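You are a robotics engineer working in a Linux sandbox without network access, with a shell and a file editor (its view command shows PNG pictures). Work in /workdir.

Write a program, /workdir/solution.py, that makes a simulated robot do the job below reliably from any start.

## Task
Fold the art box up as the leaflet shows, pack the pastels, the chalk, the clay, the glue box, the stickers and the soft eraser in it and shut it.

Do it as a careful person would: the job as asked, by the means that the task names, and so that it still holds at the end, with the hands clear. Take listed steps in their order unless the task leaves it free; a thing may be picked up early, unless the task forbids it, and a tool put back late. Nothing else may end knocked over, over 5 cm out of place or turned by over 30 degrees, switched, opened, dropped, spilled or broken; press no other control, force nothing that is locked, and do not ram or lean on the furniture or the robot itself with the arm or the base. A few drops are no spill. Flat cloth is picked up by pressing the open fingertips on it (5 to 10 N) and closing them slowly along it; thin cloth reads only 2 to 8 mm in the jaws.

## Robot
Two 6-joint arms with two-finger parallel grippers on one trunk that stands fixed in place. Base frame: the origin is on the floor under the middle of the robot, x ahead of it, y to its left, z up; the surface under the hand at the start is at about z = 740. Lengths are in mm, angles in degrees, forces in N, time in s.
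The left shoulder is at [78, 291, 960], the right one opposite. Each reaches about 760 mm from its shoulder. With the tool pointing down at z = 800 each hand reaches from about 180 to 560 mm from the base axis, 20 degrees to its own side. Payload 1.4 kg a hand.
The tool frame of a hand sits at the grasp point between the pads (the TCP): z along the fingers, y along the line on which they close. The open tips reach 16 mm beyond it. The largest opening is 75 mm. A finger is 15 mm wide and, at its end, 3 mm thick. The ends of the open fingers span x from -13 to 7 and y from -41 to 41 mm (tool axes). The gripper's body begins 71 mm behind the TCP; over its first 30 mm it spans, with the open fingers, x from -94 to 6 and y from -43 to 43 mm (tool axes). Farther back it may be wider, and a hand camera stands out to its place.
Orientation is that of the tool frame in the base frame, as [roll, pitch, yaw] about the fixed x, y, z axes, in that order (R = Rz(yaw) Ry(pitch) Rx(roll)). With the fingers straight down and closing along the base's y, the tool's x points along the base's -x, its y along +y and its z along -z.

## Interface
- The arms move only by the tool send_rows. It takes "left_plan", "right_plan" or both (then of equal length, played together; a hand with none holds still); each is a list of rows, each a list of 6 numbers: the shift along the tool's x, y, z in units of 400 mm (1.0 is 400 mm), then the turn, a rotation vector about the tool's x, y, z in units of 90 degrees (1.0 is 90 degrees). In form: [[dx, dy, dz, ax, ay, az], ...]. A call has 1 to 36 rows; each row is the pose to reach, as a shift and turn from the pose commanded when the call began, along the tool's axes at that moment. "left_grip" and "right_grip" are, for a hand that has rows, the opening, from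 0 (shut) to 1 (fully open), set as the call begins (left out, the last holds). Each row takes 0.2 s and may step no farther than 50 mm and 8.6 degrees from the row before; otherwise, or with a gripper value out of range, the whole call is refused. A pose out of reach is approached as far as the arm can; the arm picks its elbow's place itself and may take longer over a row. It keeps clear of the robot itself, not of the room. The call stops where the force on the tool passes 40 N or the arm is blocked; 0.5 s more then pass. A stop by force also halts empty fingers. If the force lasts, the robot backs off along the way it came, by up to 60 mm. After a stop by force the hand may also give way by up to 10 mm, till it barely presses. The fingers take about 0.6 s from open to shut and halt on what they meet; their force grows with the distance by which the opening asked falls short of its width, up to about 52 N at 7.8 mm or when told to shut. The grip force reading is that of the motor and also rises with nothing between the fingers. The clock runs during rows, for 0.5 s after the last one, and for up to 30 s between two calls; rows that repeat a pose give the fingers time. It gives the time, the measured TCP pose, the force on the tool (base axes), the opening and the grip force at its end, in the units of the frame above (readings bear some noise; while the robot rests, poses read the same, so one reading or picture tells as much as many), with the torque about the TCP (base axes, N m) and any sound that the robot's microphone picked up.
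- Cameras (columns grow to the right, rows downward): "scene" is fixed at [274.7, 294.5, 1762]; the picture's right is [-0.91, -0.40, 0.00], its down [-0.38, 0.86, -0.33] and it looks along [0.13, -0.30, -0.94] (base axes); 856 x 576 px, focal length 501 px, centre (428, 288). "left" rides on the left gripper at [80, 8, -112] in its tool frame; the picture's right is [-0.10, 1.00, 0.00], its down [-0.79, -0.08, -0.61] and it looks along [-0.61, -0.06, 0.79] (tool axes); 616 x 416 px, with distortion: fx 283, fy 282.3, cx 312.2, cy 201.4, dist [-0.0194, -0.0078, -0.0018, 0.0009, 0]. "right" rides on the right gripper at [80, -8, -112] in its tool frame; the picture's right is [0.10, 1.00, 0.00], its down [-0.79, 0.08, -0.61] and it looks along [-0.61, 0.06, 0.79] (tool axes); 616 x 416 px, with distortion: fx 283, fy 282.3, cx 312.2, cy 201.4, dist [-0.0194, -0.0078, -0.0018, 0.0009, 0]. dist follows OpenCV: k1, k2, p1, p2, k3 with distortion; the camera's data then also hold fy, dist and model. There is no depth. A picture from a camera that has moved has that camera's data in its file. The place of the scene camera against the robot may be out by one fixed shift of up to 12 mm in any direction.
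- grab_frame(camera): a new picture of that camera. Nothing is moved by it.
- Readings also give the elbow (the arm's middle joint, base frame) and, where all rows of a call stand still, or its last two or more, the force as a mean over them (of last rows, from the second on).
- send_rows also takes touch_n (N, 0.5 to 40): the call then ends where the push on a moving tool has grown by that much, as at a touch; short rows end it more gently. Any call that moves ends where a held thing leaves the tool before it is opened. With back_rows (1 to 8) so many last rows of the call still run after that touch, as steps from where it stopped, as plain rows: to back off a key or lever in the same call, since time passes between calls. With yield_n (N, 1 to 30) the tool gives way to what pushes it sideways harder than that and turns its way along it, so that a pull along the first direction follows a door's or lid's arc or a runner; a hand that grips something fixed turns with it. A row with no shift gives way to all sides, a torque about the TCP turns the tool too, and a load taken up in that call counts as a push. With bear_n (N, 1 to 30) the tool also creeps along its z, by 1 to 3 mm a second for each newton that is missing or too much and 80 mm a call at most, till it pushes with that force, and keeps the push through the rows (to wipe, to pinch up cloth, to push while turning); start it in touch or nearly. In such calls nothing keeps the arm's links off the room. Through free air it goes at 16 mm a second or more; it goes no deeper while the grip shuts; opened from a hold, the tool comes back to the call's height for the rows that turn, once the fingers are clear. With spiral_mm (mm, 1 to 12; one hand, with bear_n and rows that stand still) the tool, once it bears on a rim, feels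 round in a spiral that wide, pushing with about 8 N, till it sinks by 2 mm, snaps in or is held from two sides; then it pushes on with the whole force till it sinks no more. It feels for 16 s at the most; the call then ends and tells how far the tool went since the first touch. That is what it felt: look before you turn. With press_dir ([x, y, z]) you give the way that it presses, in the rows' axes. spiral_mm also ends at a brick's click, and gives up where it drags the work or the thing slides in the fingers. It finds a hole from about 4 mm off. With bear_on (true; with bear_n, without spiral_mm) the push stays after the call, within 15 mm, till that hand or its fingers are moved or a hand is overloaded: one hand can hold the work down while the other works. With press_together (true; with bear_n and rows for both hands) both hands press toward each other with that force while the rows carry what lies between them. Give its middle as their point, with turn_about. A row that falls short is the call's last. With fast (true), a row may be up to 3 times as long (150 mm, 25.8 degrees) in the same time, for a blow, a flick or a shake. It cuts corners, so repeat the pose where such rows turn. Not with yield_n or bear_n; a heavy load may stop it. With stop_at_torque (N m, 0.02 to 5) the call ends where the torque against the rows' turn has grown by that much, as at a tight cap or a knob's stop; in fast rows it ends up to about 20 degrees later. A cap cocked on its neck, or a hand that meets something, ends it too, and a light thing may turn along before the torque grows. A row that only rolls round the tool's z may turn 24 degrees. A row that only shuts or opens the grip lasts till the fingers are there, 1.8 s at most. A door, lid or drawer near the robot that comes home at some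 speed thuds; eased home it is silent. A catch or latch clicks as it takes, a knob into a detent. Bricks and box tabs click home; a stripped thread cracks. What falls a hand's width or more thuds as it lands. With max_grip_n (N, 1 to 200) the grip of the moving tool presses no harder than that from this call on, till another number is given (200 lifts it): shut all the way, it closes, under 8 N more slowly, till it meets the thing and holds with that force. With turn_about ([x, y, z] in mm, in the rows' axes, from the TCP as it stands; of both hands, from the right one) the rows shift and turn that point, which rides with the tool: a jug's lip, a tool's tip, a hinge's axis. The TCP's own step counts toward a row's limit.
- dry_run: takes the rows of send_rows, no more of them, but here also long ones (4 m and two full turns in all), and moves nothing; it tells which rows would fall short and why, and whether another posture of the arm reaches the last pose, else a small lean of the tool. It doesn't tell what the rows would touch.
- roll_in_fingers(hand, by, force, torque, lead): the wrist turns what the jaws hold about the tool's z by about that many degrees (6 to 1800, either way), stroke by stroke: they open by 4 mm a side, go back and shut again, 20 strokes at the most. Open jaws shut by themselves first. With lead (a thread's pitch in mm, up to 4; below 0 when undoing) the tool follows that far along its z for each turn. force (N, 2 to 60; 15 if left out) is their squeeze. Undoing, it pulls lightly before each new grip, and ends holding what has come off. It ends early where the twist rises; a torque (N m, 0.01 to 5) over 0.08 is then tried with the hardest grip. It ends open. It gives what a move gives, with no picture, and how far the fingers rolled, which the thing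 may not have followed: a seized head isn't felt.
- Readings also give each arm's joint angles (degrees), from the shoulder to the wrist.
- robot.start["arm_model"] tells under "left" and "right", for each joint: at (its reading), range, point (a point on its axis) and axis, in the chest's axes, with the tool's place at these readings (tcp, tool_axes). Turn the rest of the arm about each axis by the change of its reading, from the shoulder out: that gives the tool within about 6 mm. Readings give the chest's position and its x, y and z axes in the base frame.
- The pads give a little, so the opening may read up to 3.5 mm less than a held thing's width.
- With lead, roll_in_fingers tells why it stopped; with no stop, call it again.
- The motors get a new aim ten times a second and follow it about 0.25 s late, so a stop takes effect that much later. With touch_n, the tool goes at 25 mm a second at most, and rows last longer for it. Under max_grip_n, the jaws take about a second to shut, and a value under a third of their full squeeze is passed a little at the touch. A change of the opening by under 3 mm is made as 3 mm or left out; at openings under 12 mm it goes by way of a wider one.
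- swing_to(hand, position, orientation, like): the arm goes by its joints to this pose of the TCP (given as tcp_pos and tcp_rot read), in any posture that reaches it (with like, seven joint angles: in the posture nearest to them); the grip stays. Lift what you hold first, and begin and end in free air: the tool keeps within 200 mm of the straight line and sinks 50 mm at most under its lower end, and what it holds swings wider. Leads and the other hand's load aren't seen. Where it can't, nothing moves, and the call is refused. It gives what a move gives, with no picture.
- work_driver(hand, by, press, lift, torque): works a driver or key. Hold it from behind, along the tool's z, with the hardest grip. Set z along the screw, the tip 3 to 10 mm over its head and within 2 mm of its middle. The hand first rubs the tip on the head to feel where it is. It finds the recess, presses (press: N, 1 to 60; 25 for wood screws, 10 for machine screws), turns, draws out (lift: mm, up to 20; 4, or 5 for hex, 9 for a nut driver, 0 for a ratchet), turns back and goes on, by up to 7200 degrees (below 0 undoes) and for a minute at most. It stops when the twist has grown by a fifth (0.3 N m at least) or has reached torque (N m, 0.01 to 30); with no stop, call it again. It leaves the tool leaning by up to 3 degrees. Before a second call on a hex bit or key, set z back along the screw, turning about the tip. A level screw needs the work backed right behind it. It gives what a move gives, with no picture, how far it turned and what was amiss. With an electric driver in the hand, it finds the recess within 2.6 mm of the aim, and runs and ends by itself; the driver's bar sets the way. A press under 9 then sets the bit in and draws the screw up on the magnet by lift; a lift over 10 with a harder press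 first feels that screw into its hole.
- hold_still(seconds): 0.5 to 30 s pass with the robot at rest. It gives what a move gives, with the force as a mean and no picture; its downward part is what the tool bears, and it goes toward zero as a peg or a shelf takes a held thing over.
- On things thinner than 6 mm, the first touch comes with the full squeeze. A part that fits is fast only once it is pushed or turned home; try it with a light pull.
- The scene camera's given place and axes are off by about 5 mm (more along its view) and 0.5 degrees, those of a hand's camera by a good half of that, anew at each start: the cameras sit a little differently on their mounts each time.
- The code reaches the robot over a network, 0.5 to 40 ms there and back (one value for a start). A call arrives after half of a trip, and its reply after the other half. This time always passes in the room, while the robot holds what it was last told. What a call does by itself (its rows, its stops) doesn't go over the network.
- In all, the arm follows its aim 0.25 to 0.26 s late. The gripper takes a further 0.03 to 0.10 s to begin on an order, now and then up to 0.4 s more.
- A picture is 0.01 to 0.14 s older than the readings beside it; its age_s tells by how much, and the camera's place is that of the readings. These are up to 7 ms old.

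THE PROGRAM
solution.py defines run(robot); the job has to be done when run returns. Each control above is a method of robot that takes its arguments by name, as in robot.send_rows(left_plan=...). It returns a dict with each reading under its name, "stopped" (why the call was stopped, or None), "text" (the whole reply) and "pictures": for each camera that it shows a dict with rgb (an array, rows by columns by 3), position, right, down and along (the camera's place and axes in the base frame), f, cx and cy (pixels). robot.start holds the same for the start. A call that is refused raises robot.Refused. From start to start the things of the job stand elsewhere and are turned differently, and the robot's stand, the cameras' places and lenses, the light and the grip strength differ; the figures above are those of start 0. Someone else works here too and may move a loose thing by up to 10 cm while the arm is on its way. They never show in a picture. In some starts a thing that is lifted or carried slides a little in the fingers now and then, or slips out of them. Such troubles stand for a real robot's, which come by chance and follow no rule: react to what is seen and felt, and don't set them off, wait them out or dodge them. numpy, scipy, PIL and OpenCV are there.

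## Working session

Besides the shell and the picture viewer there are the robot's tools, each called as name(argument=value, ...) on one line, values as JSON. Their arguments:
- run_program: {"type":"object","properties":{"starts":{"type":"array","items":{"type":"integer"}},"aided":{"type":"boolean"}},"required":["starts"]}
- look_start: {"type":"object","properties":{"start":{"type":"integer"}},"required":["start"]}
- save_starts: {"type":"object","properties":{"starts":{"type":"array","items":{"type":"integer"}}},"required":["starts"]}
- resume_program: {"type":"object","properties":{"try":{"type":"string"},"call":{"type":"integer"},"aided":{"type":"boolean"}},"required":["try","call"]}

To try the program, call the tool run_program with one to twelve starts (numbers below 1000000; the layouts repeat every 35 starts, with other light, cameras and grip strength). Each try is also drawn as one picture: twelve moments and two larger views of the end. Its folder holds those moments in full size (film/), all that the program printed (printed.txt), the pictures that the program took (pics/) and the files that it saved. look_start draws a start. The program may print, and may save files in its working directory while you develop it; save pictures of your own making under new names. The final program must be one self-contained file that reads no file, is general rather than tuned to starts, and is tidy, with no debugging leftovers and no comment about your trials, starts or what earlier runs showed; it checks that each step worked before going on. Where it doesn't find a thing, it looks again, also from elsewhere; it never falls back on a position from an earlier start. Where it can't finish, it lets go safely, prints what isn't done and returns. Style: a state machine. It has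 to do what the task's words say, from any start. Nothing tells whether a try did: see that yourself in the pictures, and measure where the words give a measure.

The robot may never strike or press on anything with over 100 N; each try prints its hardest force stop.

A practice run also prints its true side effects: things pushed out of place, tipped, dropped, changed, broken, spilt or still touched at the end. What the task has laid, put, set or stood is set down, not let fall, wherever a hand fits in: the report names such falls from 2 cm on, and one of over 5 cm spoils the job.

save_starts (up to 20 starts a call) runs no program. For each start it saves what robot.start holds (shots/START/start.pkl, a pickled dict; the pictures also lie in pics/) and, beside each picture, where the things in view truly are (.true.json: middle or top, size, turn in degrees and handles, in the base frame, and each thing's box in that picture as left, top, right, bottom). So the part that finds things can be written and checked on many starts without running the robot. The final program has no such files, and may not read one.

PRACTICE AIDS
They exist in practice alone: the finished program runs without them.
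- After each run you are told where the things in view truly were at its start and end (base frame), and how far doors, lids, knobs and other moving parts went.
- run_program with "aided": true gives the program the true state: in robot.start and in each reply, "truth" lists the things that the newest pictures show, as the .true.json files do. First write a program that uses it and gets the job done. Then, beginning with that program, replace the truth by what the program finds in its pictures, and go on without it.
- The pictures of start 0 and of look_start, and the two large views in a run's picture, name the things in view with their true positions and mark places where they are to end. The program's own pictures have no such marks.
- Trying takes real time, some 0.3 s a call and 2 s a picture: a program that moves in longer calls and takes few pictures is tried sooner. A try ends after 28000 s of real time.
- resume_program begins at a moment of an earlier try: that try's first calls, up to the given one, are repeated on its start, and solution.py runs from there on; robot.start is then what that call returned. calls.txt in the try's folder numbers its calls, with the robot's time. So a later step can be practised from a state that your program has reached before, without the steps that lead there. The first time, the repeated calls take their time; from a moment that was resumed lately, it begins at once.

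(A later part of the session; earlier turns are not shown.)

```bash
cd /workdir; cat src/e_where.py src/f_body.py
```

```text
# ---------------------------------------------------------------- finding things on the table

CELL = 4
GRID = np.stack(np.meshgrid(np.arange(40, 900, CELL), np.arange(-820, 820, CELL), indexing='ij'), -1).astype(float)
Thing = namedtuple('Thing', 'size hue')
THINGS = {
    'pastels': Thing((92, 54, 17), (0.08, 0.8)),
    'glue box': Thing((72, 40, 20), (-0.85, 0.29)),
    'stickers': Thing((50, 50, 20), (-0.03, -0.74)),
    'chalk': Thing((85, 36, 21), (-0.62, 0.7)),
    'clay': Thing((75, 30, 18), (0.36, -0.36)),
    'soft eraser': Thing((60, 26, 16), (0.3, 0.45)),
}


class Block(namedtuple('Block', 'pose size')):
    """A solid with square corners."""

    def room(self, centres, radii):
        beyond = np.abs(app(inv(self.pose), centres)) - np.asarray(self.size) / 2
        return np.linalg.norm(np.maximum(beyond, 0), axis=-1) + np.minimum(beyond.max(-1), 0) - radii

    def aligned(self, other):
        """The same solid, with its frame turned to lie as nearly as it can like that of another."""
        turn = yaw_of(other.pose) - yaw_of(self.pose)
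        return Block(self.pose @ pose(R=Rz(turn - wrap(turn, 90 if self.size[0] == self.size[1] else 180))), self.size)

    def corners(self):
        return app(self.pose, np.array(list(itertools.product((-0.5, 0.5), repeat=3))) * self.size)


def from_above(views, images, height=0):
    """For each cell of the table: the images' mean value there, and how many of the views see it."""
    total = seen = 0
    for view, image in zip(views, images):
        points = np.dstack([GRID, np.full(GRID.shape[:2], TABLE + height)])
        pixels, steep = view.project(points), np.clip(-4 * unit(points - view.pose[:3, 3])[..., 2] - 0.6, 0, 1)
        total, seen = total + steep * sample(image * view.free, pixels), seen + steep * sample(view.free, pixels)
    return (total / (seen + 0.3)).astype(np.float32), seen


def footprint(box, margin=0):
    """The cells that lie under the box or within margin of it."""
    cells = np.zeros(GRID.shape[:2], np.uint8)
    for name in NAMES:
        corners = (box.corners(name)[:, :2] - GRID[0, 0]) / CELL
        cv2.fillConvexPoly(cells, np.round(corners[:, ::-1]).astype(np.int32), 1)
    return ndimage.distance_transform_edt(1 - cells) * CELL <= margin


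def blank_guesses(views):
    """The places that look like card of the flat blank's shape amid wood, the likeliest first."""
    middle, half, boxes = np.array(GRID.shape[:2]) // 2, 100, []
    shape = Box(on_table(*GRID[tuple(middle)], 0))
    inner, outer = (footprint(shape, margin)[tuple(slice(k - half, k + half + 1) for k in middle)] for margin in (0, 30))
    kernel = (inner / inner.sum() - (outer ^ inner) / (outer ^ inner).sum()).astype(np.float32)
    for names in (['scene'], ['left'], ['right'], ['scene', 'left', 'right']):
        some = [view for view in views if view.camera.name in names]
        evidence, guesses = from_above(some, [view.lit_card - view.wood for view in some])[0], []
        for yaw in range(-180, 180, 4):
            turned = cv2.warpAffine(kernel, cv2.getRotationMatrix2D((half, half), yaw, 1), kernel.shape)
            score = cv2.filter2D(evidence, -1, turned, borderType=cv2.BORDER_CONSTANT) * (GRID[..., 0] < 650)
            guesses.append((score.max(), *GRID.reshape(-1, 2)[score.argmax()], yaw))
        best = max(guesses)
        reverse = max(guess for guess in guesses if abs(wrap(guess[3] - best[3])) > 120)
        boxes += [Box(on_table(*guess[1:])) for guess in (best, reverse)]
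    return sorted(boxes, key=lambda box: -sum(max(swivel(box, view, 10)[1], 0) for view in views))


def find_blank(views):
    """The flat blank, with the cameras calibrated on it; None if the pictures do not bear out any guess."""
    for box in blank_guesses(views)[:4]:
        for view in views:
            view.camera.mount = np.zeros(6)
            if view.camera.arm:
                view.camera.arm.kin = Kinematics(view.camera.arm.side, 0 * ARM_DOUBT)
        for doubt in (10, 6, 3):
            box, sighted = calibrate(box, views, doubt)
        if len(sighted) > 0.6 * len(views):
            return box
    return None


class Table:
    """The table's front edge, the walls round the table and what stands on it."""
    LEAN = 0.3  # how far the leaflet leans back for each mm of its height

    def __init__(self, views, blank, things):
        wood, seen = from_above(views, [view.wood for view in views])
        known = footprint(blank, 12)
        for block in things:
            known |= block.room(np.dstack([GRID, np.full(known.shape, block.pose[2, 3])]), 0) < 25
        votes = np.where(known, 0, (wood - 0.55) * np.minimum(seen, 2))
        self.pose = self.front_edge(votes, blank)
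        x, y = np.moveaxis(app(inv(self.pose), np.dstack([GRID, 0 * seen]))[..., :2], -1, 0)
        bare = ndimage.binary_opening((wood * seen > 0.6) | (wood > 0.5) | known, np.ones((3, 3))) & (x > 0)
        parts = ndimage.label(bare)[0]
        bare = parts == np.bincount(parts[parts > 0]).argmax()
        self.walls = []
        for across, normal in ((x, (1, 0, 0)), (y, (0, 1, 0)), (-y, (0, -1, 0))):
            end = np.percentile(across[bare], 99.9)
            beyond = (across > end + 10) & (across < end + 40) & (x > 0) & (seen > 0.5)
            if beyond.sum() > 100:
                self.walls.append((self.pose[:3, :3] @ normal, end + self.pose[:3, 3] @ self.pose[:3, :3] @ normal))
        clutter = ndimage.binary_opening(~bare & (x > 60) & (seen > 0.5), np.ones((9, 9)))
        self.clearance = (ndimage.distance_transform_edt(~clutter) * CELL).astype(np.float32)
        self.bare = bare

    @staticmethod
    def front_edge(votes, blank):
        """The frame on the line that best parts wood from what lies before it, with x into the table."""
        near = (np.linalg.norm(GRID - blank.floor[:2, 3], axis=-1) < 520) & (votes != 0)
        best = -np.inf, None
        for yaw in np.arange(-70, 70, 0.5):
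            depth = (GRID[near] - blank.floor[:2, 3]) @ [cos(yaw), sin(yaw)]
            sums = np.histogram(depth, np.arange(-400, 1, 2), weights=votes[near])[0]
            score = sums[::-1].cumsum()[::-1] - sums.cumsum()
            if score.max() > best[0]:
                best = score.max(), pose([*blank.floor[:2, 3], TABLE], Rz(yaw)) @ pose([2 * score.argmax() - 399, 0, 0])
        return best[1]

    def depth(self, points):
        """How far behind the front edge each point lies."""
        return (points[..., :2] - self.pose[:2, 3]) @ self.pose[:2, 0]

    def room(self, centres, radii):
        cells = np.clip(np.round((centres[..., :2] - GRID[0, 0]) / CELL).astype(int), 0, np.array(GRID.shape[:2]) - 1)
        room = self.clearance[cells[..., 0], cells[..., 1]] + self.LEAN * np.clip(centres[..., 2] - radii - TABLE, 0, 100)
        for normal, end in self.walls:
            room = np.minimum(room, end - centres @ normal)
        return room - radii


COMPASS = np.stack([cos(np.arange(0, 360, 15)), sin(np.arange(0, 360, 15))])


def coloured(view, name):
    """1 for the pixels that have a thing's own colour, full or washed out."""
    hue = np.float32(THINGS[name].hue)
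    reach = min(0.55 * np.linalg.norm(hue), 0.55 * np.linalg.norm(hue - CARD_HUE) + 0.05, 0.4)
    return (view.like(hue, reach) + view.like(0.65 * hue, 0.45 * reach) > 0).astype(np.float32) * view.free


def silhouette(view, mask, point, length):
    """How far the patches of colour round a point reach in each direction, and where they are not cut off."""
    scale = view.focal[0] / np.linalg.norm(point - view.pose[:3, 3])
    size = int(6 * scale) // 2 * 2 + 3
    patches = cv2.morphologyEx(cv2.morphologyEx(mask, cv2.MORPH_CLOSE, np.ones((size, size))), cv2.MORPH_OPEN, np.ones((3, 3)))
    _, labels, stats, middles = cv2.connectedComponentsWithStats(patches.astype(np.uint8))
    areas = stats[:, 4] / scale ** 2
    near = (np.linalg.norm(middles - view.project(point), axis=1) < (length / 2 + 10) * scale) & (areas > 60) & (areas < 9000)
    if areas[near].sum() < 500:
        return None
    pixels = np.argwhere(near[labels])[:, ::-1]
    reaches = pixels @ COMPASS
    cut = cv2.erode(view.free, np.ones((7, 7)))[pixels[:, 1], pixels[:, 0]] < 0.5
    whole = reaches[cut].max(0, initial=-np.inf) < reaches.max(0) - 10 * scale
    return view, reaches.max(0), whole, scale


def fit_thing(size, views, masks, point):
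    """How badly a thing of this size fits the patches of colour round a point, and the thing as it fits best."""
    shapes = [silhouette(view, mask, point + [0, 0, size[2] / 2], size[0]) for view, mask in zip(views, masks)]
    shapes = [shape for shape in shapes if shape and shape[2].sum() > 6]
    best = np.inf, None
    if max((whole.sum() for _, _, whole, _ in shapes), default=0) < 15:
        return best

    def lying(x, size):
        return Block(pose([*x[:2], point[2] + size[2] / 2], Rz(x[2])), size)

    def misses(x, size):
        corners = lying(x, size).corners()
        gaps = [((view.project(corners) @ COMPASS).max(0) - reach, whole, scale) for view, reach, whole, scale in shapes]
        return np.concatenate([gap[whole] / (0.5 + scale) for gap, whole, scale in gaps])

    for order, doubt in (((0, 1, 2), 1), ((0, 2, 1), 2), ((1, 2, 0), 2)):
        faces = tuple(size[k] for k in order)
        yaw = min(range(0, 180, 15), key=lambda yaw: np.abs(misses([*point[:2], yaw], faces)).sum())
        fit = optimize.least_squares(misses, [*point[:2], yaw], loss='cauchy', f_scale=2, args=(faces,), max_nfev=25)
        miss = doubt * np.minimum(np.abs(fit.fun), 6).mean()
        if miss < best[0]:
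            best = miss, lying(fit.x, faces)
    return best


def find_thing(name, views, where=True, level=0):
    """A thing that lies at a level over the table, in one of the cells where; None if it is not seen clearly."""
    size, masks = THINGS[name].size, [coloured(view, name) for view in views]
    share = from_above(views, masks, level + size[2] / 2)[0]
    score = (cv2.GaussianBlur(share, (0, 0), 12 / CELL) - cv2.GaussianBlur(share, (0, 0), 45 / CELL)
             - 3 * cv2.dilate(np.maximum(cv2.blur(share, (30, 30)) - 0.45, 0), np.ones((41, 41)))) * where
    peaks = sorted(np.argwhere((score > 0.12) & (score == cv2.dilate(score, np.ones((21, 21))))).tolist(), key=lambda k: -score[tuple(k)])
    fits = [fit_thing(size, views, masks, np.r_[GRID[tuple(k)], TABLE + level]) for k in peaks[:4]]
    miss, block = min(fits, key=lambda fit: fit[0], default=(np.inf, None))
    return block if miss < 3.2 else None


# ---------------------------------------------------------------- moving the arms

class Trouble(Exception):
    """A step cannot be done as things stand."""


class FellShort(Trouble):
    """The robot could not follow a row."""


class Step(namedtuple('Step', 'pose force point', defaults=((0, 0, 0), TIP))):
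    """A pose of the tool, and the force with which a point of the tool is to push there."""

    def moved(self, T):
        return Step(T @ self.pose, T[:3, :3] @ np.asarray(self.force, float), self.point)


def steps(path, T=np.eye(4)):
    """A pose, a step or a list of them as a list of steps, moved by T."""
    path = path if isinstance(path, list) else [path]
    return [(step if isinstance(step, Step) else Step(step)).moved(T) for step in path]


class Arm:
    """An arm's readings, and its kinematics both as read (plain) and as calibrated (kin)."""

    def __init__(self, side, mirror=1):
        self.side, self.mirror = side, mirror
        self.plain, self.kin = Kinematics(side), Kinematics(side, 0 * ARM_DOUBT)
        self.name = side if mirror == 1 else {'left': 'right', 'right': 'left'}[side]
        self.camera = Camera(self.name, self)
        self.command = self.goal = None
        self.adrift = True  # whether the commanded pose is known only roughly
        self.load = None  # what it carries

    def read(self, reply):
        self.q = np.array(reply[self.name + '_joint angles'], float)[JOINTS]
        turn = Rotation.from_euler('xyz', reply[self.name + '_tcp_rot'], degrees=True).as_matrix()
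        self.reported = self.reflect(pose(reply[self.name + '_tcp_pos'], turn))
        self.force = np.multiply(reply[self.name + '_wrist_force'], [1, self.mirror, 1])
        self.opening = reply[self.name + '_grip_width']
        if self.command is None:
            self.command = self.goal = self.reported

    def reflect(self, T):
        """Turns a pose as the robot has it into the one that the program has, or back."""
        return T * np.outer([1, self.mirror, 1, 1], [1, self.mirror, 1, 1])

    @property
    def pose(self):
        """Where the tool really is."""
        return self.kin.forward(self.q) @ inv(self.plain.forward(self.q)) @ self.reported

    def solve(self, poses):
        return self.kin.inverse(poses)

    def command_for(self, step):
        """The pose to command: beyond the step's by as much as the soft joints give under its force."""
        q, slack = self.solve(step.pose)
        if slack < -2:
            raise Trouble(f'a pose is out of reach of the {self.name} arm')
        T, points, axes = self.kin.chain(q)
        torques = np.cross(axes, (app(T, step.point) - points) / 1000) @ np.asarray(step.force, float)
        return self.plain.forward(q + np.degrees(torques / STIFFNESS) + torques * FLEX)


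class Body:
    """Both arms, and what they have to keep clear of.

    With mirror = -1 the program sees the robot and the room with left and right swapped.
    """

    def __init__(self, robot):
        self.robot, self.reply = robot, robot.start
        self.reset(1)

    def reset(self, mirror):
        self.left, self.right, self.scene = Arm('left', mirror), Arm('right', mirror), Camera('scene')
        self.mirror, self.box, self.blocks, self.heard = mirror, None, {}, ''
        self.note(self.reply)

    def note(self, reply):
        self.reply = {name: value for name, value in reply.items() if name != 'pictures'}
        for arm in (self.left, self.right):
            arm.read(reply)
        self.heard += ' '.join(line for line in reply.get('text', '').split('\n') if line.startswith('heard'))
        return reply

    def other(self, arm):
        return self.right if arm is self.left else self.left

    def see(self, camera):
        balls = [arm.kin.balls(arm.q, arm.opening) for arm in (self.left, self.right)]
        picture = self.robot.grab_frame(camera=camera.name)['pictures'][camera.name]
        return View(camera, picture if self.mirror == 1 else reflected(picture), [np.concatenate(part) for part in zip(*balls)])

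    def anchor(self, arm):
        """Commands a pose outright, so that rows count from a known one. The hand must be in free air."""
        T = arm.reflect(arm.command)
        turn = Rotation.from_matrix(T[:3, :3]).as_euler('xyz', degrees=True)
        self.note(self.robot.swing_to(hand=arm.name, position=T[:3, 3].tolist(), orientation=turn.tolist()))
        arm.adrift = False

    def room(self, arm, q, opening, box=None, other=None, touching=(), skip=()):
        """The least room round the arm in each posture.

        The fingers may meet the panels in touching, and with the floor the table; what is in skip does not count at all.
        """
        centres, radii = arm.kin.balls(q, opening)
        hand = slice(FINGER_BALLS, len(radii) - 12)
        own = np.linalg.norm(centres[..., hand, None, :] - centres[..., None, -3:, :], axis=-1) - radii[hand, None] - radii[-3:] - 5
        centres, radii = centres[..., :-1, :], radii[:-1]
        if arm.load is not None:
            T = arm.kin.forward(q) @ arm.load.pose
            length, width, height = arm.load.size
            spots = np.array([(x * (length - height) / 2, y * (width - height) / 2, 0)
                              for x in (-1, -0.33, 0.33, 1) for y in (-1, 1)])
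            held = spots @ np.swapaxes(T[..., :3, :3], -1, -2) + T[..., None, :3, 3]
            centres, radii = np.concatenate([centres, held], -2), np.r_[radii, np.full(len(spots), height * 0.6)]
        room = Block(pose(TRUNK.mean(0)), TRUNK[1] - TRUNK[0]).room(centres, radii + 5)
        if 'partner' not in skip:
            partner = self.other(arm)
            others, other_radii = partner.kin.balls(partner.q if other is None else other, partner.opening)
            squares = (centres ** 2).sum(-1)[..., None] + (others ** 2).sum(-1) - 2 * centres @ others.T
            room = np.minimum(room, (np.sqrt(np.maximum(squares, 0)) - other_radii).min(-1) - radii - 8)
        for name, block in self.blocks.items():
            if name not in skip:
                room = np.minimum(room, block.room(centres, radii))
        if (box or self.box) is not None:
            room = np.minimum(room, (box or self.box).room(centres, radii, skip, touching))
        height = (centres[..., 2] - radii - TABLE)[..., FINGER_BALLS * ('floor' in touching):]
        return np.min([room.min(-1), height.min(-1), own.min((-1, -2))], 0)

    def margin(self, arm, poses, opening, box=None, other=None, touching=PANELS, skip=()):
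        """For each pose the least of the joints' slack and the room round the arm; below 0 it will not do."""
        q, margin = arm.solve(np.asarray(poses))
        reached = margin > 0
        if reached.any():
            room = self.room(arm, q[reached], np.broadcast_to(opening, margin.shape)[reached], box, other, touching, skip)
            margin[reached] = np.minimum(margin[reached], room)
        return margin

    def route(self, arm, goal, opening, skip=0):
        """Postures that lead to the goal through free air, and by how much they keep clear; skip rules out the likeliest."""
        first = arm.plain.inverse(arm.command)[0]
        last, slack = arm.solve(goal)
        if slack < -2:
            raise Trouble(f'a pose is out of reach of the {arm.name} arm')
        levers = np.array([8, 8, 6, 4, 3.5, 2.5])  # about how many mm the hand moves for a degree of each joint
        ends = self.room(arm, np.array([first, last]), opening)
        random, count = np.random.default_rng(skip), 160
        spread = np.linspace(0.2, 1, count)[:, None]

        def raised(q, level):
            heights, backs = random.uniform(0, [130, 80], (count, 2)).T * spread.T ** 0.5
            heights[:5], backs[:5] = level, 0
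            T = arm.kin.forward(q)
            lifted, slack = arm.solve(np.array([up(T @ pose([0, 0, -back]), height) for height, back in zip(heights, backs)]))
            return np.where(slack[:, None] > 0, lifted, q)

        starts, stops = raised(first, np.arange(5) * 40), raised(last, np.arange(5) * 40)
        middles = (starts + stops) / 2
        middles[5:] += (spread * random.normal([-4, -5, 0, 0, 0, 0], [18, 14, 18, 20, 20, 20], (count, 6)))[5:]
        routes = np.stack(np.broadcast_arrays(first, starts, np.clip(middles, *(LIMITS + [3, -3]).T), stops, last), 1)
        costs = np.linalg.norm(np.diff(routes, axis=1) * levers, axis=-1).sum(1)
        costs += 4 * (arm.load is not None) * arm.kin.forward(routes)[..., 2, 3].max(1)
        best = None
        for stops in routes[np.argsort(costs)[skip:]]:
            way = np.vstack([np.linspace(a, b, int(np.linalg.norm((a - b) * levers) / 25) + 2)[1:]
                             for a, b in zip(stops, stops[1:]) if np.abs(a - b).max() > 0.01] or [last])
            wanted = np.minimum(ends[0] + 0.1 * np.linalg.norm((way - first) * levers, axis=1),
                                ends[1] + 0.1 * np.linalg.norm((way - last) * levers, axis=1))
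            spare = (self.room(arm, way, opening) - np.minimum(wanted - 3, 20)).min()
            if best is None or spare > best[1]:
                best = way, spare
            if spare >= 0:
                break
        return best

    def travel(self, arm, goal, opening=None):
        """Goes to a pose through free air."""
        for skip in (0, 10, 30):
            way, spare = self.route(arm, goal, max(arm.opening, opening or 0), skip)
            if spare < -22:
                raise Trouble(f'there is no free way for the {arm.name} arm')
            arm.goal, commands = goal, list(arm.plain.forward(way[(len(way) - 1) % 2::2]))
            try:
                self.play({arm: commands}, {} if opening is None else {arm: opening}, 49 if arm.load is None else 26, 8.4)
            except FellShort:
                continue
            if arm.adrift or (gap(arm.command, arm.reported) > [20, 8]).any():
                self.anchor(arm)
            return
        raise Trouble(f'the {arm.name} arm does not get where it should')

    def go(self, paths, openings=(), **options):
        """Moves one arm or both along straight lines through their steps."""
        paths = {arm: steps(path) for arm, path in paths.items()}
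        commands = {arm: [arm.command_for(step) for step in path] for arm, path in paths.items()}
        for arm, path in paths.items():
            arm.goal = path[-1].pose
        self.play(commands, dict(openings), **options)

    def grip(self, arm, opening, wait=3, **options):
        self.play({arm: [arm.command]}, {arm: opening}, wait=wait, **options)

    def play(self, commands, openings, stride=25, turn=8, wait=0, **options):
        """Sends the commanded poses as rows; wait rows more repeat the last."""
        rows = {arm: [arm.command] for arm in commands}
        for k in range(max(map(len, commands.values()))):
            legs = {arm: (rows[arm][-1], path[min(k, len(path) - 1)]) for arm, path in commands.items()}
            count = max(1, math.ceil(max((gap(*leg) / [stride, turn]).max() for leg in legs.values())))
            for arm, leg in legs.items():
                rows[arm] += [blend(*leg, (i + 1) / count) for i in range(count)]
        rows = {arm: path + path[-1:] * wait for arm, path in rows.items()}
        for begin in range(0, len(rows[next(iter(rows))]) - 1, 36):
            call = dict(options)
            for arm, path in rows.items():
                shifts = [arm.reflect(inv(path[begin]) @ row) for row in path[begin + 1:begin + 37]]
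                call[arm.name + '_plan'] = [np.r_[T[:3, 3] / 400, logr(T[:3, :3]) / (np.pi / 2)].tolist() for T in shifts]
                if arm in openings:
                    call[arm.name + '_grip'] = float(np.clip(openings[arm] / 75, 0, 1))
            reply = self.note(self.robot.send_rows(**call))
            failed = reply['stopped'] or 'out of reach' in reply['text']
            for arm, path in rows.items():
                arm.command, arm.adrift = (arm.reported, True) if failed else (path[:begin + 37][-1], arm.adrift)
            if failed:
                raise Trouble(f"an arm was {reply['stopped']}") if reply['stopped'] else FellShort('a move fell short')
```

```bash
cd /workdir; cat src/h_moves.py src/i_survey.py
```

```text
# ---------------------------------------------------------------- the hands' paths, in the box's frame

FRONT_GRIP = aim(DOWN, [-1, 0, 0])
FRONT_HOLD = tip_at([0, -83.2, 18], FRONT_GRIP)
REST = {'left': pose([330, 300, 960], FRONT_GRIP), 'right': pose([330, -300, 960], FRONT_GRIP)}


def placed(box):
    """The same box in its own frame."""
    return box.but(np.eye(4))


# One way to do something: at each step of its path the box's state, the jaws' opening and the other hand's pose.
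Way = namedtuple('Way', 'worth states path openings partner', defaults=[None])


def poses_of(path):
    return np.array([step.pose for step in path])


def hand_down(heading=0, pitch=0, roll=0, spin=0):
    """Fingers down with the camera looking along heading; pitch tips them ahead and roll to the left."""
    return Rz(heading) @ Ry(-pitch) @ Rx(roll) @ Rz(spin) @ FRONT_GRIP


def press_path(x, y, R, force):
    """The fingertips come down on the card and hold it on the table."""
    T = tip_at([x, y, CARD / 2], R)
    return [Step(up(T, 40)), Step(up(T, 8)), Step(T), Step(T, (0, 0, -force))]


HOOK_OPENING = 40
# lift of the card, lean, roll and heading of the hand, push along the card and across it, advance under the card
HOOK_SIDE = ((4, 8, -4, 8, 4.5, 0.5, 0), (4, 8, 25, 8, 4.5, 0.5, 0), (7, 18, 25, -3, 4.5, 0.7, 0),
             (15, 22, 25, -3, 4, 1, 3), (22, 35, 28, 0, 2, 1.5, 10), (25, 42, 28, 0, 0, 1.5, 28))
HOOK_FRONT = ((7, 8, -4, 8, 7, 1.5, 0), (7, 8, 25, 8, 7, 1.5, 0), (11, 18, 25, -3, 7, 2, 0), (22, 25, 20, -3, 5, 3, 5),
              (40, 30, 10, 0, 2, 3, 14), (65, 20, 0, 0, 0, 3, 18), (92, 0, 0, 0, 0, 3, 20))


def hook_path(edge, reach, stages, hand):
    """One fingertip comes down beside an edge that lies on the table, bears on it, lifts it and slips under it.

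    The frame edge lies on the table with x into the card, which turns about a crease that is reach away.
    """
    corner = (-7.3, hand * HOOK_OPENING / 2, TIP[2])

    def at(lift, lean, roll, heading, push, across, advance, height=0):
        R = Rz(-heading * hand) @ Ry(-lean) @ Rx(roll * hand) @ aim(DOWN, [0, -hand, 0])
        radius = reach - advance
        T = tip_at([reach - radius * cos(lift), 0, radius * sin(lift) + height], R, corner)
        return Step(T, Ry(lift) @ [push, 0, across], corner).moved(edge)

    flat = (0, 8, -4, 8)
    return [at(*flat, 0, 0, -10, 35), at(*flat, 0, 0, -8, 10), at(*flat, 0, 0, -8), at(*flat, 0, -3, -8),
            at(*flat, 0, -3, 0), at(*flat, stages[0][4], -3, 0)] + [at(*stage) for stage in stages]


def side_hook_path(along, hand):
    return hook_path(pose([-154.3, along, -CARD / 2]), 255.8, HOOK_SIDE, hand)


def front_hook_path(along):
    return hook_path(pose([along, -196.6, -CARD / 2], Rz(90)), 110, HOOK_FRONT, -1)


def about_far(angle):
    """The motion that turns the blank up about the far side's crease."""
    return about([101.5, 0, 0], Ry(angle))


def turned_up(grip, angle):
    """The hand that holds the near side, with the blank turned up farther by an angle; the hand turns less."""
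    return tip_at(app(about_far(angle) @ grip, TIP), Ry(angle / 3) @ grip[:3, :3])


def far_press_ways(hand):
    """The ways to hold the far side down while the other hand (1 the right, -1 the left) turns the blank up."""
    states, ways = [Box(about_far(angle), {'far': angle}) for angle in (0, 0, 25, 47)], []
    for y in (65, 75, 110, 130):
        hook = [step.pose for step in side_hook_path(hand * (y - 80), hand)]
        hook = [hook[0], hook[7], hook[-1], turned_up(hook[-1] @ pose([0, 18 * hand, 0]), 27)]
        for pitch, heading, spin in itertools.product((30, 38, 46, 54), (-85, -65, -45, -25), range(-75, 76, 25)):
            path = press_path(126, hand * y, hand_down(hand * heading, pitch, 0, spin), 18)
            ways.append(Way(-pitch / 6 - abs(spin) / 30 - (y - 65) / 10, states, path, [0] * 4, hook))
    return ways


def carry_path(grip, start, end):
    """The hand, with this grip on the near side, drags the blank between two places and folds that side."""
    stages = [(0, 75, 45), (0.25, 79, 41), (0.5, 83, 37), (0.75, 87, 33), (1, 90, 30), (1, 90, -2)]
    stages += [(1, angle, -3) for angle in (100, 110, 120)] + [(1, angle, -1) for angle in (105, 90, 75, 64)]
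    path = [up(Box(blend(start, end, part), {'near': angle})['near'] @ grip, height) for part, angle, height in stages]
    return path + [path[-1] @ pose([0, 0, -50])]


def side_push_paths(box, side):
    """One finger raises a side by its edge, then pushes it far over so that it springs back upright."""
    box, out = placed(box), 1 if side == 'far' else -1
    start, opening = box.angles[side], 40

    def turned(angle):
        return (box.but(**{side: angle})[side] @ pinch(0, 0, -28 * out, -out))[:3, :3]

    finger = opening / 2 * np.sign(turned(90)[0, 1] * out)

    def by_edge(angle, turn, height, clear=0, force=0):
        R, edge = turned(turn), app(box.but(**{side: angle})[side], [52.8, -20 * out, 0])
        point = (-3, finger, TIP[2] + (edge[2] + CARD / 2 - height) / R[2, 2])
        return Step(tip_at(edge + [clear * out, 0, 0], R, point), (-force * sin(turn) * out, 0, force * cos(turn)), point)

    def by_face(angle, force=0, u=42, n=-CARD / 2):
        face, point = box.but(**{side: angle})[side], (5, finger, TIP[2])
        return Step(tip_at(app(face, [u, -15 * out, n]), turned(90), point), face[:3, 2] * force, point)

    if start < 40:
        begin = by_edge(start, 80, 6, 10)
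        way = [Step(up(begin.pose, 70)), begin, by_edge(start, 80, 5, 0, 2), by_edge(35, 80, 10, 0, 6),
               by_edge(50, 80, 17, 0, 8), by_edge(70, 85, 24, 0, 7), by_edge(88, 90, 32, 0, 6), by_face(100, 6, 34),
               by_face(112, 6, 34), by_face(95, 2, 34), by_edge(75, 90, 34), by_edge(58, 90, 34, 6)]
        start = 58
    else:
        begin = by_edge(start, 90, 34, 12)
        way = [Step(up(begin.pose, 45)), begin]
    way += [by_edge(min(start, 80), 90, 36), by_edge(80, 90, 42, 0, 1.5)]
    way += [by_face(*stage) for stage in ((92, 2.5), (105, 4), (120, 5.5), (135, 6.5), (145, 11), (155, 17), (165, 21))]
    back = [by_face(*stage) for stage in ((150, 8), (135, 3), (120, 2), (105, 1), (92, 0))]
    return way, back + [by_face(84, n=-5), Step(up(by_face(84, n=-8).pose, 45))]


def roll_paths(box):
    """The inner finger rolls the inner wall over the ears; each path comes with the opening of the jaws."""
    box = placed(box)

    def at(front, roll, lean, opening, force=0, u=40, shift=(0, 0, 0)):
        wall, point = box.but(front=front, top=roll / 2, inner=roll / 2)['inner'], (-3, opening / 2 + 1.5, TIP[2])
        return Step(tip_at(app(wall, [u, 0, -3]) + shift, Rx(lean) @ FRONT_GRIP, point), wall[:3, 2] * force, point)

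    start = box.angles['front']
    way = [at(start, 0, 30, 60, shift=(0, -32, 40)), at(start, 0, 30, 60, shift=(0, -30, -4)), at(start, 0, 30, 60)]
    way += [at(front, 0, 30, 60, force) for front, force in ((60, 1.5), (75, 2), (90, 3)) if front > start]
    way += [at(90, roll, lean, 60, 7) for roll, lean in ((15, 30), (30, 28), (45, 26), (60, 22), (75, 18), (90, 14), (105, 8))]
    return [(way, 60)] + [([at(90, roll, lean, w, 7)], w) for roll, lean, w in ((120, 0, 56), (135, -8, 50), (150, -14, 42))]


def clamp_step(depth, lean=0, force=0, y=-83.2):
    """The jaws that deep over the doubled front wall, leaning about its top."""
    point = (0, 0, TIP[2] - depth)
    return Step(tip_at([0, y, 53], Rx(lean) @ FRONT_GRIP, point), (0, 0, -force), point)


FOLD_OPENING, FOLD_ENTRY = 44, 45
FLAP_GRIPS = [pinch(32, v, slant, camera) for v, slant in ((-50, -40), (0, -20), (0, 0), (0, 20), (50, 40)) for camera in (1, -1)]


def course(box, farthest, rest, floor=None):
    """The states of the box on its way to the farthest angles, and on to those at which it is let go."""
    def toward(first, angles, part):
        return first.but(**{name: first.angles[name] * (1 - part) + angle * part for name, angle in angles.items()})

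    states = [toward(box, farthest, part) for part in np.linspace(0, 1, 13)]
    if floor is not None:
        states = [state.but(blend(box.floor, floor, min(k / 6, 1))) for k, state in enumerate(states)]
    return states + [toward(states[-1], rest, part) for part in np.linspace(0, 1, 6)[1:]]


def let_go_at(farthest):
    """Where to let go of a crease: a little before the angle to which it springs back."""
    return farthest / 2 + 16


def tilted(floor, angle):
    """The floor, turned up about its front edge."""
    return floor @ about([0, -88, -CARD / 2], Rx(angle))


def fold_way(panel, grip, worth, states):
    """The hand slips over a panel and follows it through the states."""
    path, clear = [box[panel] @ grip for box in states], pose([0, 0, -FOLD_ENTRY])
    return Way(worth, states[:1] + states + states[-1:], steps([path[0] @ clear] + path + [path[-1] @ clear]),
               [FOLD_OPENING] * 2 + [3] * (len(states) - 1) + [25])


def ear_ways(box, ear, ends=(158, 152, 100, 85, 70)):
    """The ways to twist an ear in: all at once, or only part of the way."""
    box, upward = placed(box), np.sign(box[ear][2, 1])
    now = box.angles[ear]
    return [fold_way(ear, pinch(43, 7 * upward, slant * upward, camera), (end - 158) / 2 - lead / 4,
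                     course(box.but(**{ear: now + lead}), {ear: end}, {ear: let_go_at(end)}))
            for slant in (78, 90, 105) for camera in (1, -1) for lead in (0, 10) for end in ends if end > now + 45]


FLOOR_PRESS = press_path(0, 78, aim([0.2, -0.7, -1], [0, 1, 0]), 20)


def sweep_way(box, ear, lean, camera):
    """One finger sweeps an ear round into the box, and the jaws press it flat on its side wall."""
    box = placed(box)
    side, end = np.sign(box[ear][:2, 3])
    R = aim([0, -sin(lean) * end, -cos(lean)], [0, camera * end, 0])
    start = min(box.angles[ear], 20)
    stages = [(start, 24, 62)] + [(angle, 11, 62) for angle in np.linspace(start, 135, 9)]
    path = []
    for angle, clear, opening in stages:
        frame, point = box.but(**{ear: angle})[ear], (-7, np.sign(-side * R[0, 1]) * (opening / 2 + 5), TIP[2] - 18)
        push = 0.5 + max(angle, 0) / 150 if clear < 20 else 0
        path.append(Step(tip_at([*app(frame, [35, 0, -clear])[:2], 46], R, point), frame[:3, 2] * push, point))
    shut = tip_at([side * 100, end * 47, 28], R)
    angles, _, openings = zip(stages[0], *stages, (178, 0, 0), (90, 0, 40))
    return Way(lean * camera / 30, [box.but(**{ear: angle}) for angle in angles],
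               [Step(up(path[0].pose, 55))] + path + [Step(shut), Step(up(shut, 60))], openings)


def sweep_ways(box, ear):
    return [sweep_way(box, ear, lean, camera) for lean in (0, 15, 30) for camera in (1, -1)]


def lid_push_path(box, heading):
    """The upper finger lifts the lid and pushes it over close to its crease; the lower one ends at the back wall."""
    box, point = placed(box), (0, -LID_OPENING / 2 - 1.5, TIP[2])
    stages = [(box.angles['back'], 0, 145, 22, 60, 0), (45, 0, 142, 11, 60, 0.3), (60, 4, 135, 5, 60, 0.5), (70, 10, 110, 3, 58, 0.8),
              (80, 14, 80, 3, 56, 1), (88, 18, 52, 3, 55, 1.7), (90, 25, 44, 3, 55, 2.3), (90, 45, 42, 3, 54, 3.5), (90, 58, 41, 3, 47, 4.5)]
    states, path = [], []
    for back, lid, along, clear, lean, force in stages:
        states.append(box.but(back=back, lid=lid))
        face = states[-1]['lid']
        path.append(Step(tip_at(app(face, [along, 0, -clear]), Rz(heading) @ Rx(-lean) @ FRONT_GRIP, point), face[:3, 2] * force, point))
    return states[:1] + states, [Step(path[0].pose @ pose([0, 0, -45]))] + path


def tuck_path(box):
    """One finger lowers the lid while the other bends the flap in; then the first presses the lid home."""
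    box, upper = placed(box), (0, TUCK_OPENING / 2, TIP[2] + 1)
    flap, states, path = box.angles['flap'], [], []
    for lid, angle, behind, lean, push in ((box.angles['lid'], flap, 25, None, 0), (64, flap, 25, None, 0.5), (68, 95, 32, None, 3.5),
                                           (70, 113, 38, None, 5.5), (75, 113, 40, None, 5.5), (78.5, 108, 42, None, 5),
                                           (81, 95, 36, 20, 0), (86, 92, 30, 5, 0), (90, 90, 26, -8, 0)):
        state = box.but(back=90, lid=lid, flap=angle)
        touch = app(state['lid'], [163.1 - behind, 0, -CARD / 2])
        if lean is None:
            face = app(state['flap'], np.outer(np.arange(45), [1, 0, 0]) - [0, 0, CARD / 2])
            across = touch - face[np.abs(np.linalg.norm(face - touch, axis=1) - TUCK_OPENING).argmin()]
            lean = math.degrees(math.atan2(across[2], across[1]))
        force = state['flap'][:3, 2] * push + state['lid'][:3, 2] * 1.2
        states.append(state)
        path.append(Step(tip_at(touch, Rx(lean) @ FRONT_GRIP, upper), force, (0, 0, TIP[2])))
    return states[:1] + states, [Step(path[0].pose @ pose([0, 0, -40]))] + path


LID_OPENING, TUCK_OPENING = 52, 38
HELD_STEPS = 8  # how many steps of the push the right hand holds the front wall for
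BACKSTOP = tip_at([0, -91.5, 25], Rx(40) @ FRONT_GRIP)


def closing_ways(box):
    """The left hand's ways to push the lid over, with what the right hand does meanwhile and afterward."""
    ways = []
    for heading in (0, -15, 15, -30, 30):
        states, path = lid_push_path(box, heading)
        later, tuck = tuck_path(states[-1])
        partner = [FRONT_HOLD] * HELD_STEPS + [BACKSTOP] * (len(path) - HELD_STEPS) + list(poses_of(tuck))
        ways.append(Way(-abs(heading) / 4, states + later, path + path[-1:] * len(tuck), [LID_OPENING] * len(partner), partner))
    return ways


FRONT_HOOKS = (0, 30, 60)


@functools.cache
def tray_ways(along):
    """What the right hand has to do to make the tray, while the left holds it: for each step, the ways of which it needs one."""
    flat = Box(np.eye(4))
    tray = flat.but(near=89, far=89, front=44)
    paths = [sum(side_push_paths(flat.but(far=20), 'far'), []), sum(side_push_paths(flat.but(near=62), 'near'), []),
             sum([path for path, _ in roll_paths(tray)], []) + [clamp_step(29, -13), clamp_step(36)], front_hook_path(along)]
    choices = [[Way(0, [flat] * len(path), path, [HOOK_OPENING] * len(path))] for path in paths]
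    for ear in ('far_front_ear', 'near_front_ear'):
        choices += [ear_ways(tray.but(front=0, **{ear: now}), ear, [end]) for now, end in ((-38, 70), (45, 152))]
    return [[way._replace(partner=[FLOOR_PRESS[-1].pose] * len(way.path)) for way in ways] for ways in choices]


Grasp = namedtuple('Grasp', 'worth pose held width')  # the hand in the thing's frame as it comes, and as it holds it


def grasps(size):
    """The ways to grip a lying thing from above."""
    found = []
    for turn, pitch, roll in itertools.product((0, 90, 180, 270), (0, -12, 12, -24, 24, -34, 34, -43, 43), (0, -7, 7, -14, 14)):
        width = size[1 - turn // 90 % 2]
        if width < 62 and width * abs(sin(roll)) < size[2] - 7:
            point = 0, 0, 3 + 7 * abs(sin(pitch)) + width / 2 * abs(sin(roll)) - size[2] / 2
            worth = -abs(pitch) / 5 - abs(roll) / 2 - (width - size[1]) / 8
            found.append(Grasp(worth, tip_at(point, hand_down(turn, pitch, roll)), tip_at(point, hand_down(turn, pitch)), width))
    return found


def rakes(size):
    """The ways to draw a lying thing along by its far edge: (shift, the hand's path, opening), in the thing's frame."""
    for turn, pitch, length in itertools.product((0, 90, 180, 270), (25, 36, 46), (40, 70, 100, 130)):
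        depth, face = size[turn // 90 % 2], size[1 - turn // 90 % 2]
        ahead, R = Rz(turn)[:, 0], hand_down(turn, pitch)
        path = [tip_at(ahead * (depth / 2 + beyond) + [0, 0, size[2] / 2 + height], R, (6, 0, 5))
                for beyond, height in ((12, 40), (12, 0), (-length / 2, 0), (-length, 0), (10 - length, 5), (10 - length, 45))]
        yield -length * ahead, np.array(path), min(face - 16, 46)


# ---------------------------------------------------------------- looking round

# where the left hand stands to look round (x, y, heading, pitch); the right one stands opposite, but not as far out
STATIONS = ((330, 230, -55, 5), (350, 300, -5, 15), (340, 310, 40, 5), (260, 470, 15, 0), (320, 310, -10, -15))
MORE_STATIONS = ((430, 330, 25, 10), (440, 200, -20, 5), (280, 320, 70, -10), (400, 330, -40, -10))


class Lookout(Body):
    """Finds the box, the things and the table, and keeps track of them."""
    table = None

    def rest(self, arm):
        """Takes an arm out of the way, to its own side."""
        if gap(arm.goal, REST[arm.side]).max() > 1:
            self.travel(arm, REST[arm.side])

    def look_round(self, stations):
        """Pictures of the whole table, from both hands and from the scene camera."""
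        views = []
        for x, y, heading, pitch in stations:
            for arm in (self.left, self.right):
                out, turn = (y, heading) if arm.name == 'left' or y < 400 else (330, 0)
                station = pose([x, -out * arm.kin.sign, 965], hand_down(-turn * arm.kin.sign, pitch))
                if self.margin(arm, [station], 75)[0] > 0:
                    self.travel(arm, station, 75)
            views += [self.see(self.left.camera), self.see(self.right.camera)]
            views += [self.see(self.scene)] if abs(heading) > 5 else []
        return views

    def look_at_blank(self, arm, count=5):
        """Pictures of the blank's corners from postures that differ as much as they can."""
        random = np.random.default_rng(0)
        corners = [app(self.box.floor, [x, y, 0]) for x in (-110, 110) for y in (-120, 120)]
        poses = np.array([tip_at(corners[k % 4], hand_down(*random.uniform([-100, -30, -30], [100, 30, 30])),
                                 (-20, 0, random.uniform(130, 220))) for k in range(600)])
        poses = poses[self.margin(arm, poses, 75, touching=()) > 20]
        postures, chosen = arm.solve(poses)[0], []
        spacing = np.linalg.norm(postures - postures.mean(0), axis=1)
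        for _ in range(min(count, len(poses))):
            chosen.append(spacing.argmax())
            spacing = np.linalg.norm(postures[:, None] - postures[chosen], axis=-1).min(1)
        views = []
        while chosen:
            chosen.sort(key=lambda k: -np.linalg.norm(postures[k] - arm.q))
            self.travel(arm, poses[chosen.pop()])
            views.append(self.see(arm.camera))
        self.rest(arm)
        return views

    def look(self, doubt=ON_TABLE, earlier=(), **ranges):
        """Brings the box up to date from all three cameras, and gives the share of its edges that were seen."""
        if doubt is not IN_HAND:
            self.box = self.box.but(on_table(*self.box.floor[:2, 3], yaw_of(self.box.floor)))
        self.views = [self.see(camera) for camera in (self.scene, self.left.camera, self.right.camera)] + list(earlier)
        self.box = track(self.box, self.views, ranges, doubt).box
        found, count = support(self.box, self.views)
        return found / max(count, 1)

    def vantage(self, arm, ranges, shun):
        """A pose, unlike those in shun, from which the hand's camera sees these panels wherever they are in their ranges."""
        states = [self.box] + [self.box.but(**{name: ends[k] for name, ends in ranges.items()}) for k in (0, 1)]
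        middle = np.mean([box.corners(name).mean(0) for box in states for name in ranges], 0)
        random = np.random.default_rng(len(shun))
        poses = np.array([tip_at(middle, hand_down(*random.uniform([-130, -25, -25], [130, 30, 25])),
                                 random.uniform([-20, -40, 90], [30, 40, 210])) for _ in range(300)])
        poses = poses[self.margin(arm, poses, 75, touching=()) > 15][:60]
        partner, view = self.other(arm), copy.copy(arm.camera.latest)
        centres, radii = partner.kin.balls(partner.q, partner.opening)

        def worth(T):
            view.pose, shares = T @ arm.camera.seat, []
            for box in states:
                edges = visible_edges(box, view, np.isin(NAMES, list(ranges)))
                rays, balls = edges.points - view.pose[:3, 3], centres - view.pose[:3, 3]
                along = np.clip(rays @ balls.T / (rays ** 2).sum(1, keepdims=True), 0, 1)
                clear = (np.linalg.norm(along[..., None] * rays[:, None] - balls, axis=-1) > radii + 12).all(1)
                shares += [np.sqrt((clear & (edges.panel == NAMES.index(name))).sum() / (RIM_PANEL == NAMES.index(name)).sum())
                           for name in ranges]
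            alike = sum(np.exp(-np.linalg.norm(view.pose[:3, 3] - other.pose[:3, 3]) / 80) for other in shun)
            return np.mean(shares) + min(shares) - alike - gap(T, arm.pose) @ [0.0005, 0.002]

        return max(poses, key=worth, default=arm.pose)

    def inspect(self, arm, doubt=ON_TABLE, **ranges):
        """Measures some creases with the help of a free hand, from one place after another till they are seen well."""
        earlier, expected = [], self.box.angles
        for _ in range(3):
            self.box = self.box.but(**expected)
            self.travel(arm, self.vantage(arm, ranges, earlier), 75)
            self.look(doubt, earlier, **ranges)
            earlier.append(arm.camera.latest)
            evidence = [support(self.box, self.views, np.isin(NAMES, name)) for name in ranges]
            self.log('  evidence', np.round(evidence).tolist())
            if all(found > max(0.5 * count, 8) for found, count in evidence):
                return

    def find_again(self, name, views, level=0):
        """Brings a thing up to date: from these pictures if it is near where it was, else by looking all round."""
        near = np.linalg.norm(GRID - self.blocks[name].pose[:2, 3], axis=-1) < 150 if name in self.blocks else False
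        block = find_thing(name, views, near, level)
        for stations in (STATIONS, MORE_STATIONS):
            if block is None:
                views = views + self.look_round(stations)
                block = find_thing(name, views)
        if block is None:
            raise Trouble(f'the {name} is not to be seen')
        self.blocks[name] = block

    def survey(self):
        for arm in (self.left, self.right):
            self.anchor(arm)
        views = self.look_round(STATIONS)
        self.record(views)
        blank = find_blank(views)
        if blank is None:
            views += self.look_round(MORE_STATIONS)
            blank = find_blank(views)
        if blank is None:
            raise Trouble('the flat box is not to be seen')
        if blank.floor[1, 1] < 0 and self.mirror == 1:
            self.reset(-1)
            return 'survey'
        self.box, self.blocks['table'] = blank, Table(views, blank, [])
        views += self.look_at_blank(self.right) + self.look_at_blank(self.left)
        self.box = calibrate(blank, views, 2)[0]
        self.record(views)
        for stations in ((), MORE_STATIONS):
            if any(name not in self.blocks for name in THINGS):
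                views += self.look_round(stations)
                found = {name: find_thing(name, views, ~footprint(self.box)) for name in THINGS}
                self.blocks.update({name: block for name, block in found.items() if block})
        self.table = self.blocks['table'] = Table(views, self.box, [self.blocks[name] for name in THINGS if name in self.blocks])
        self.record(views)
        return 'plan_work'
```

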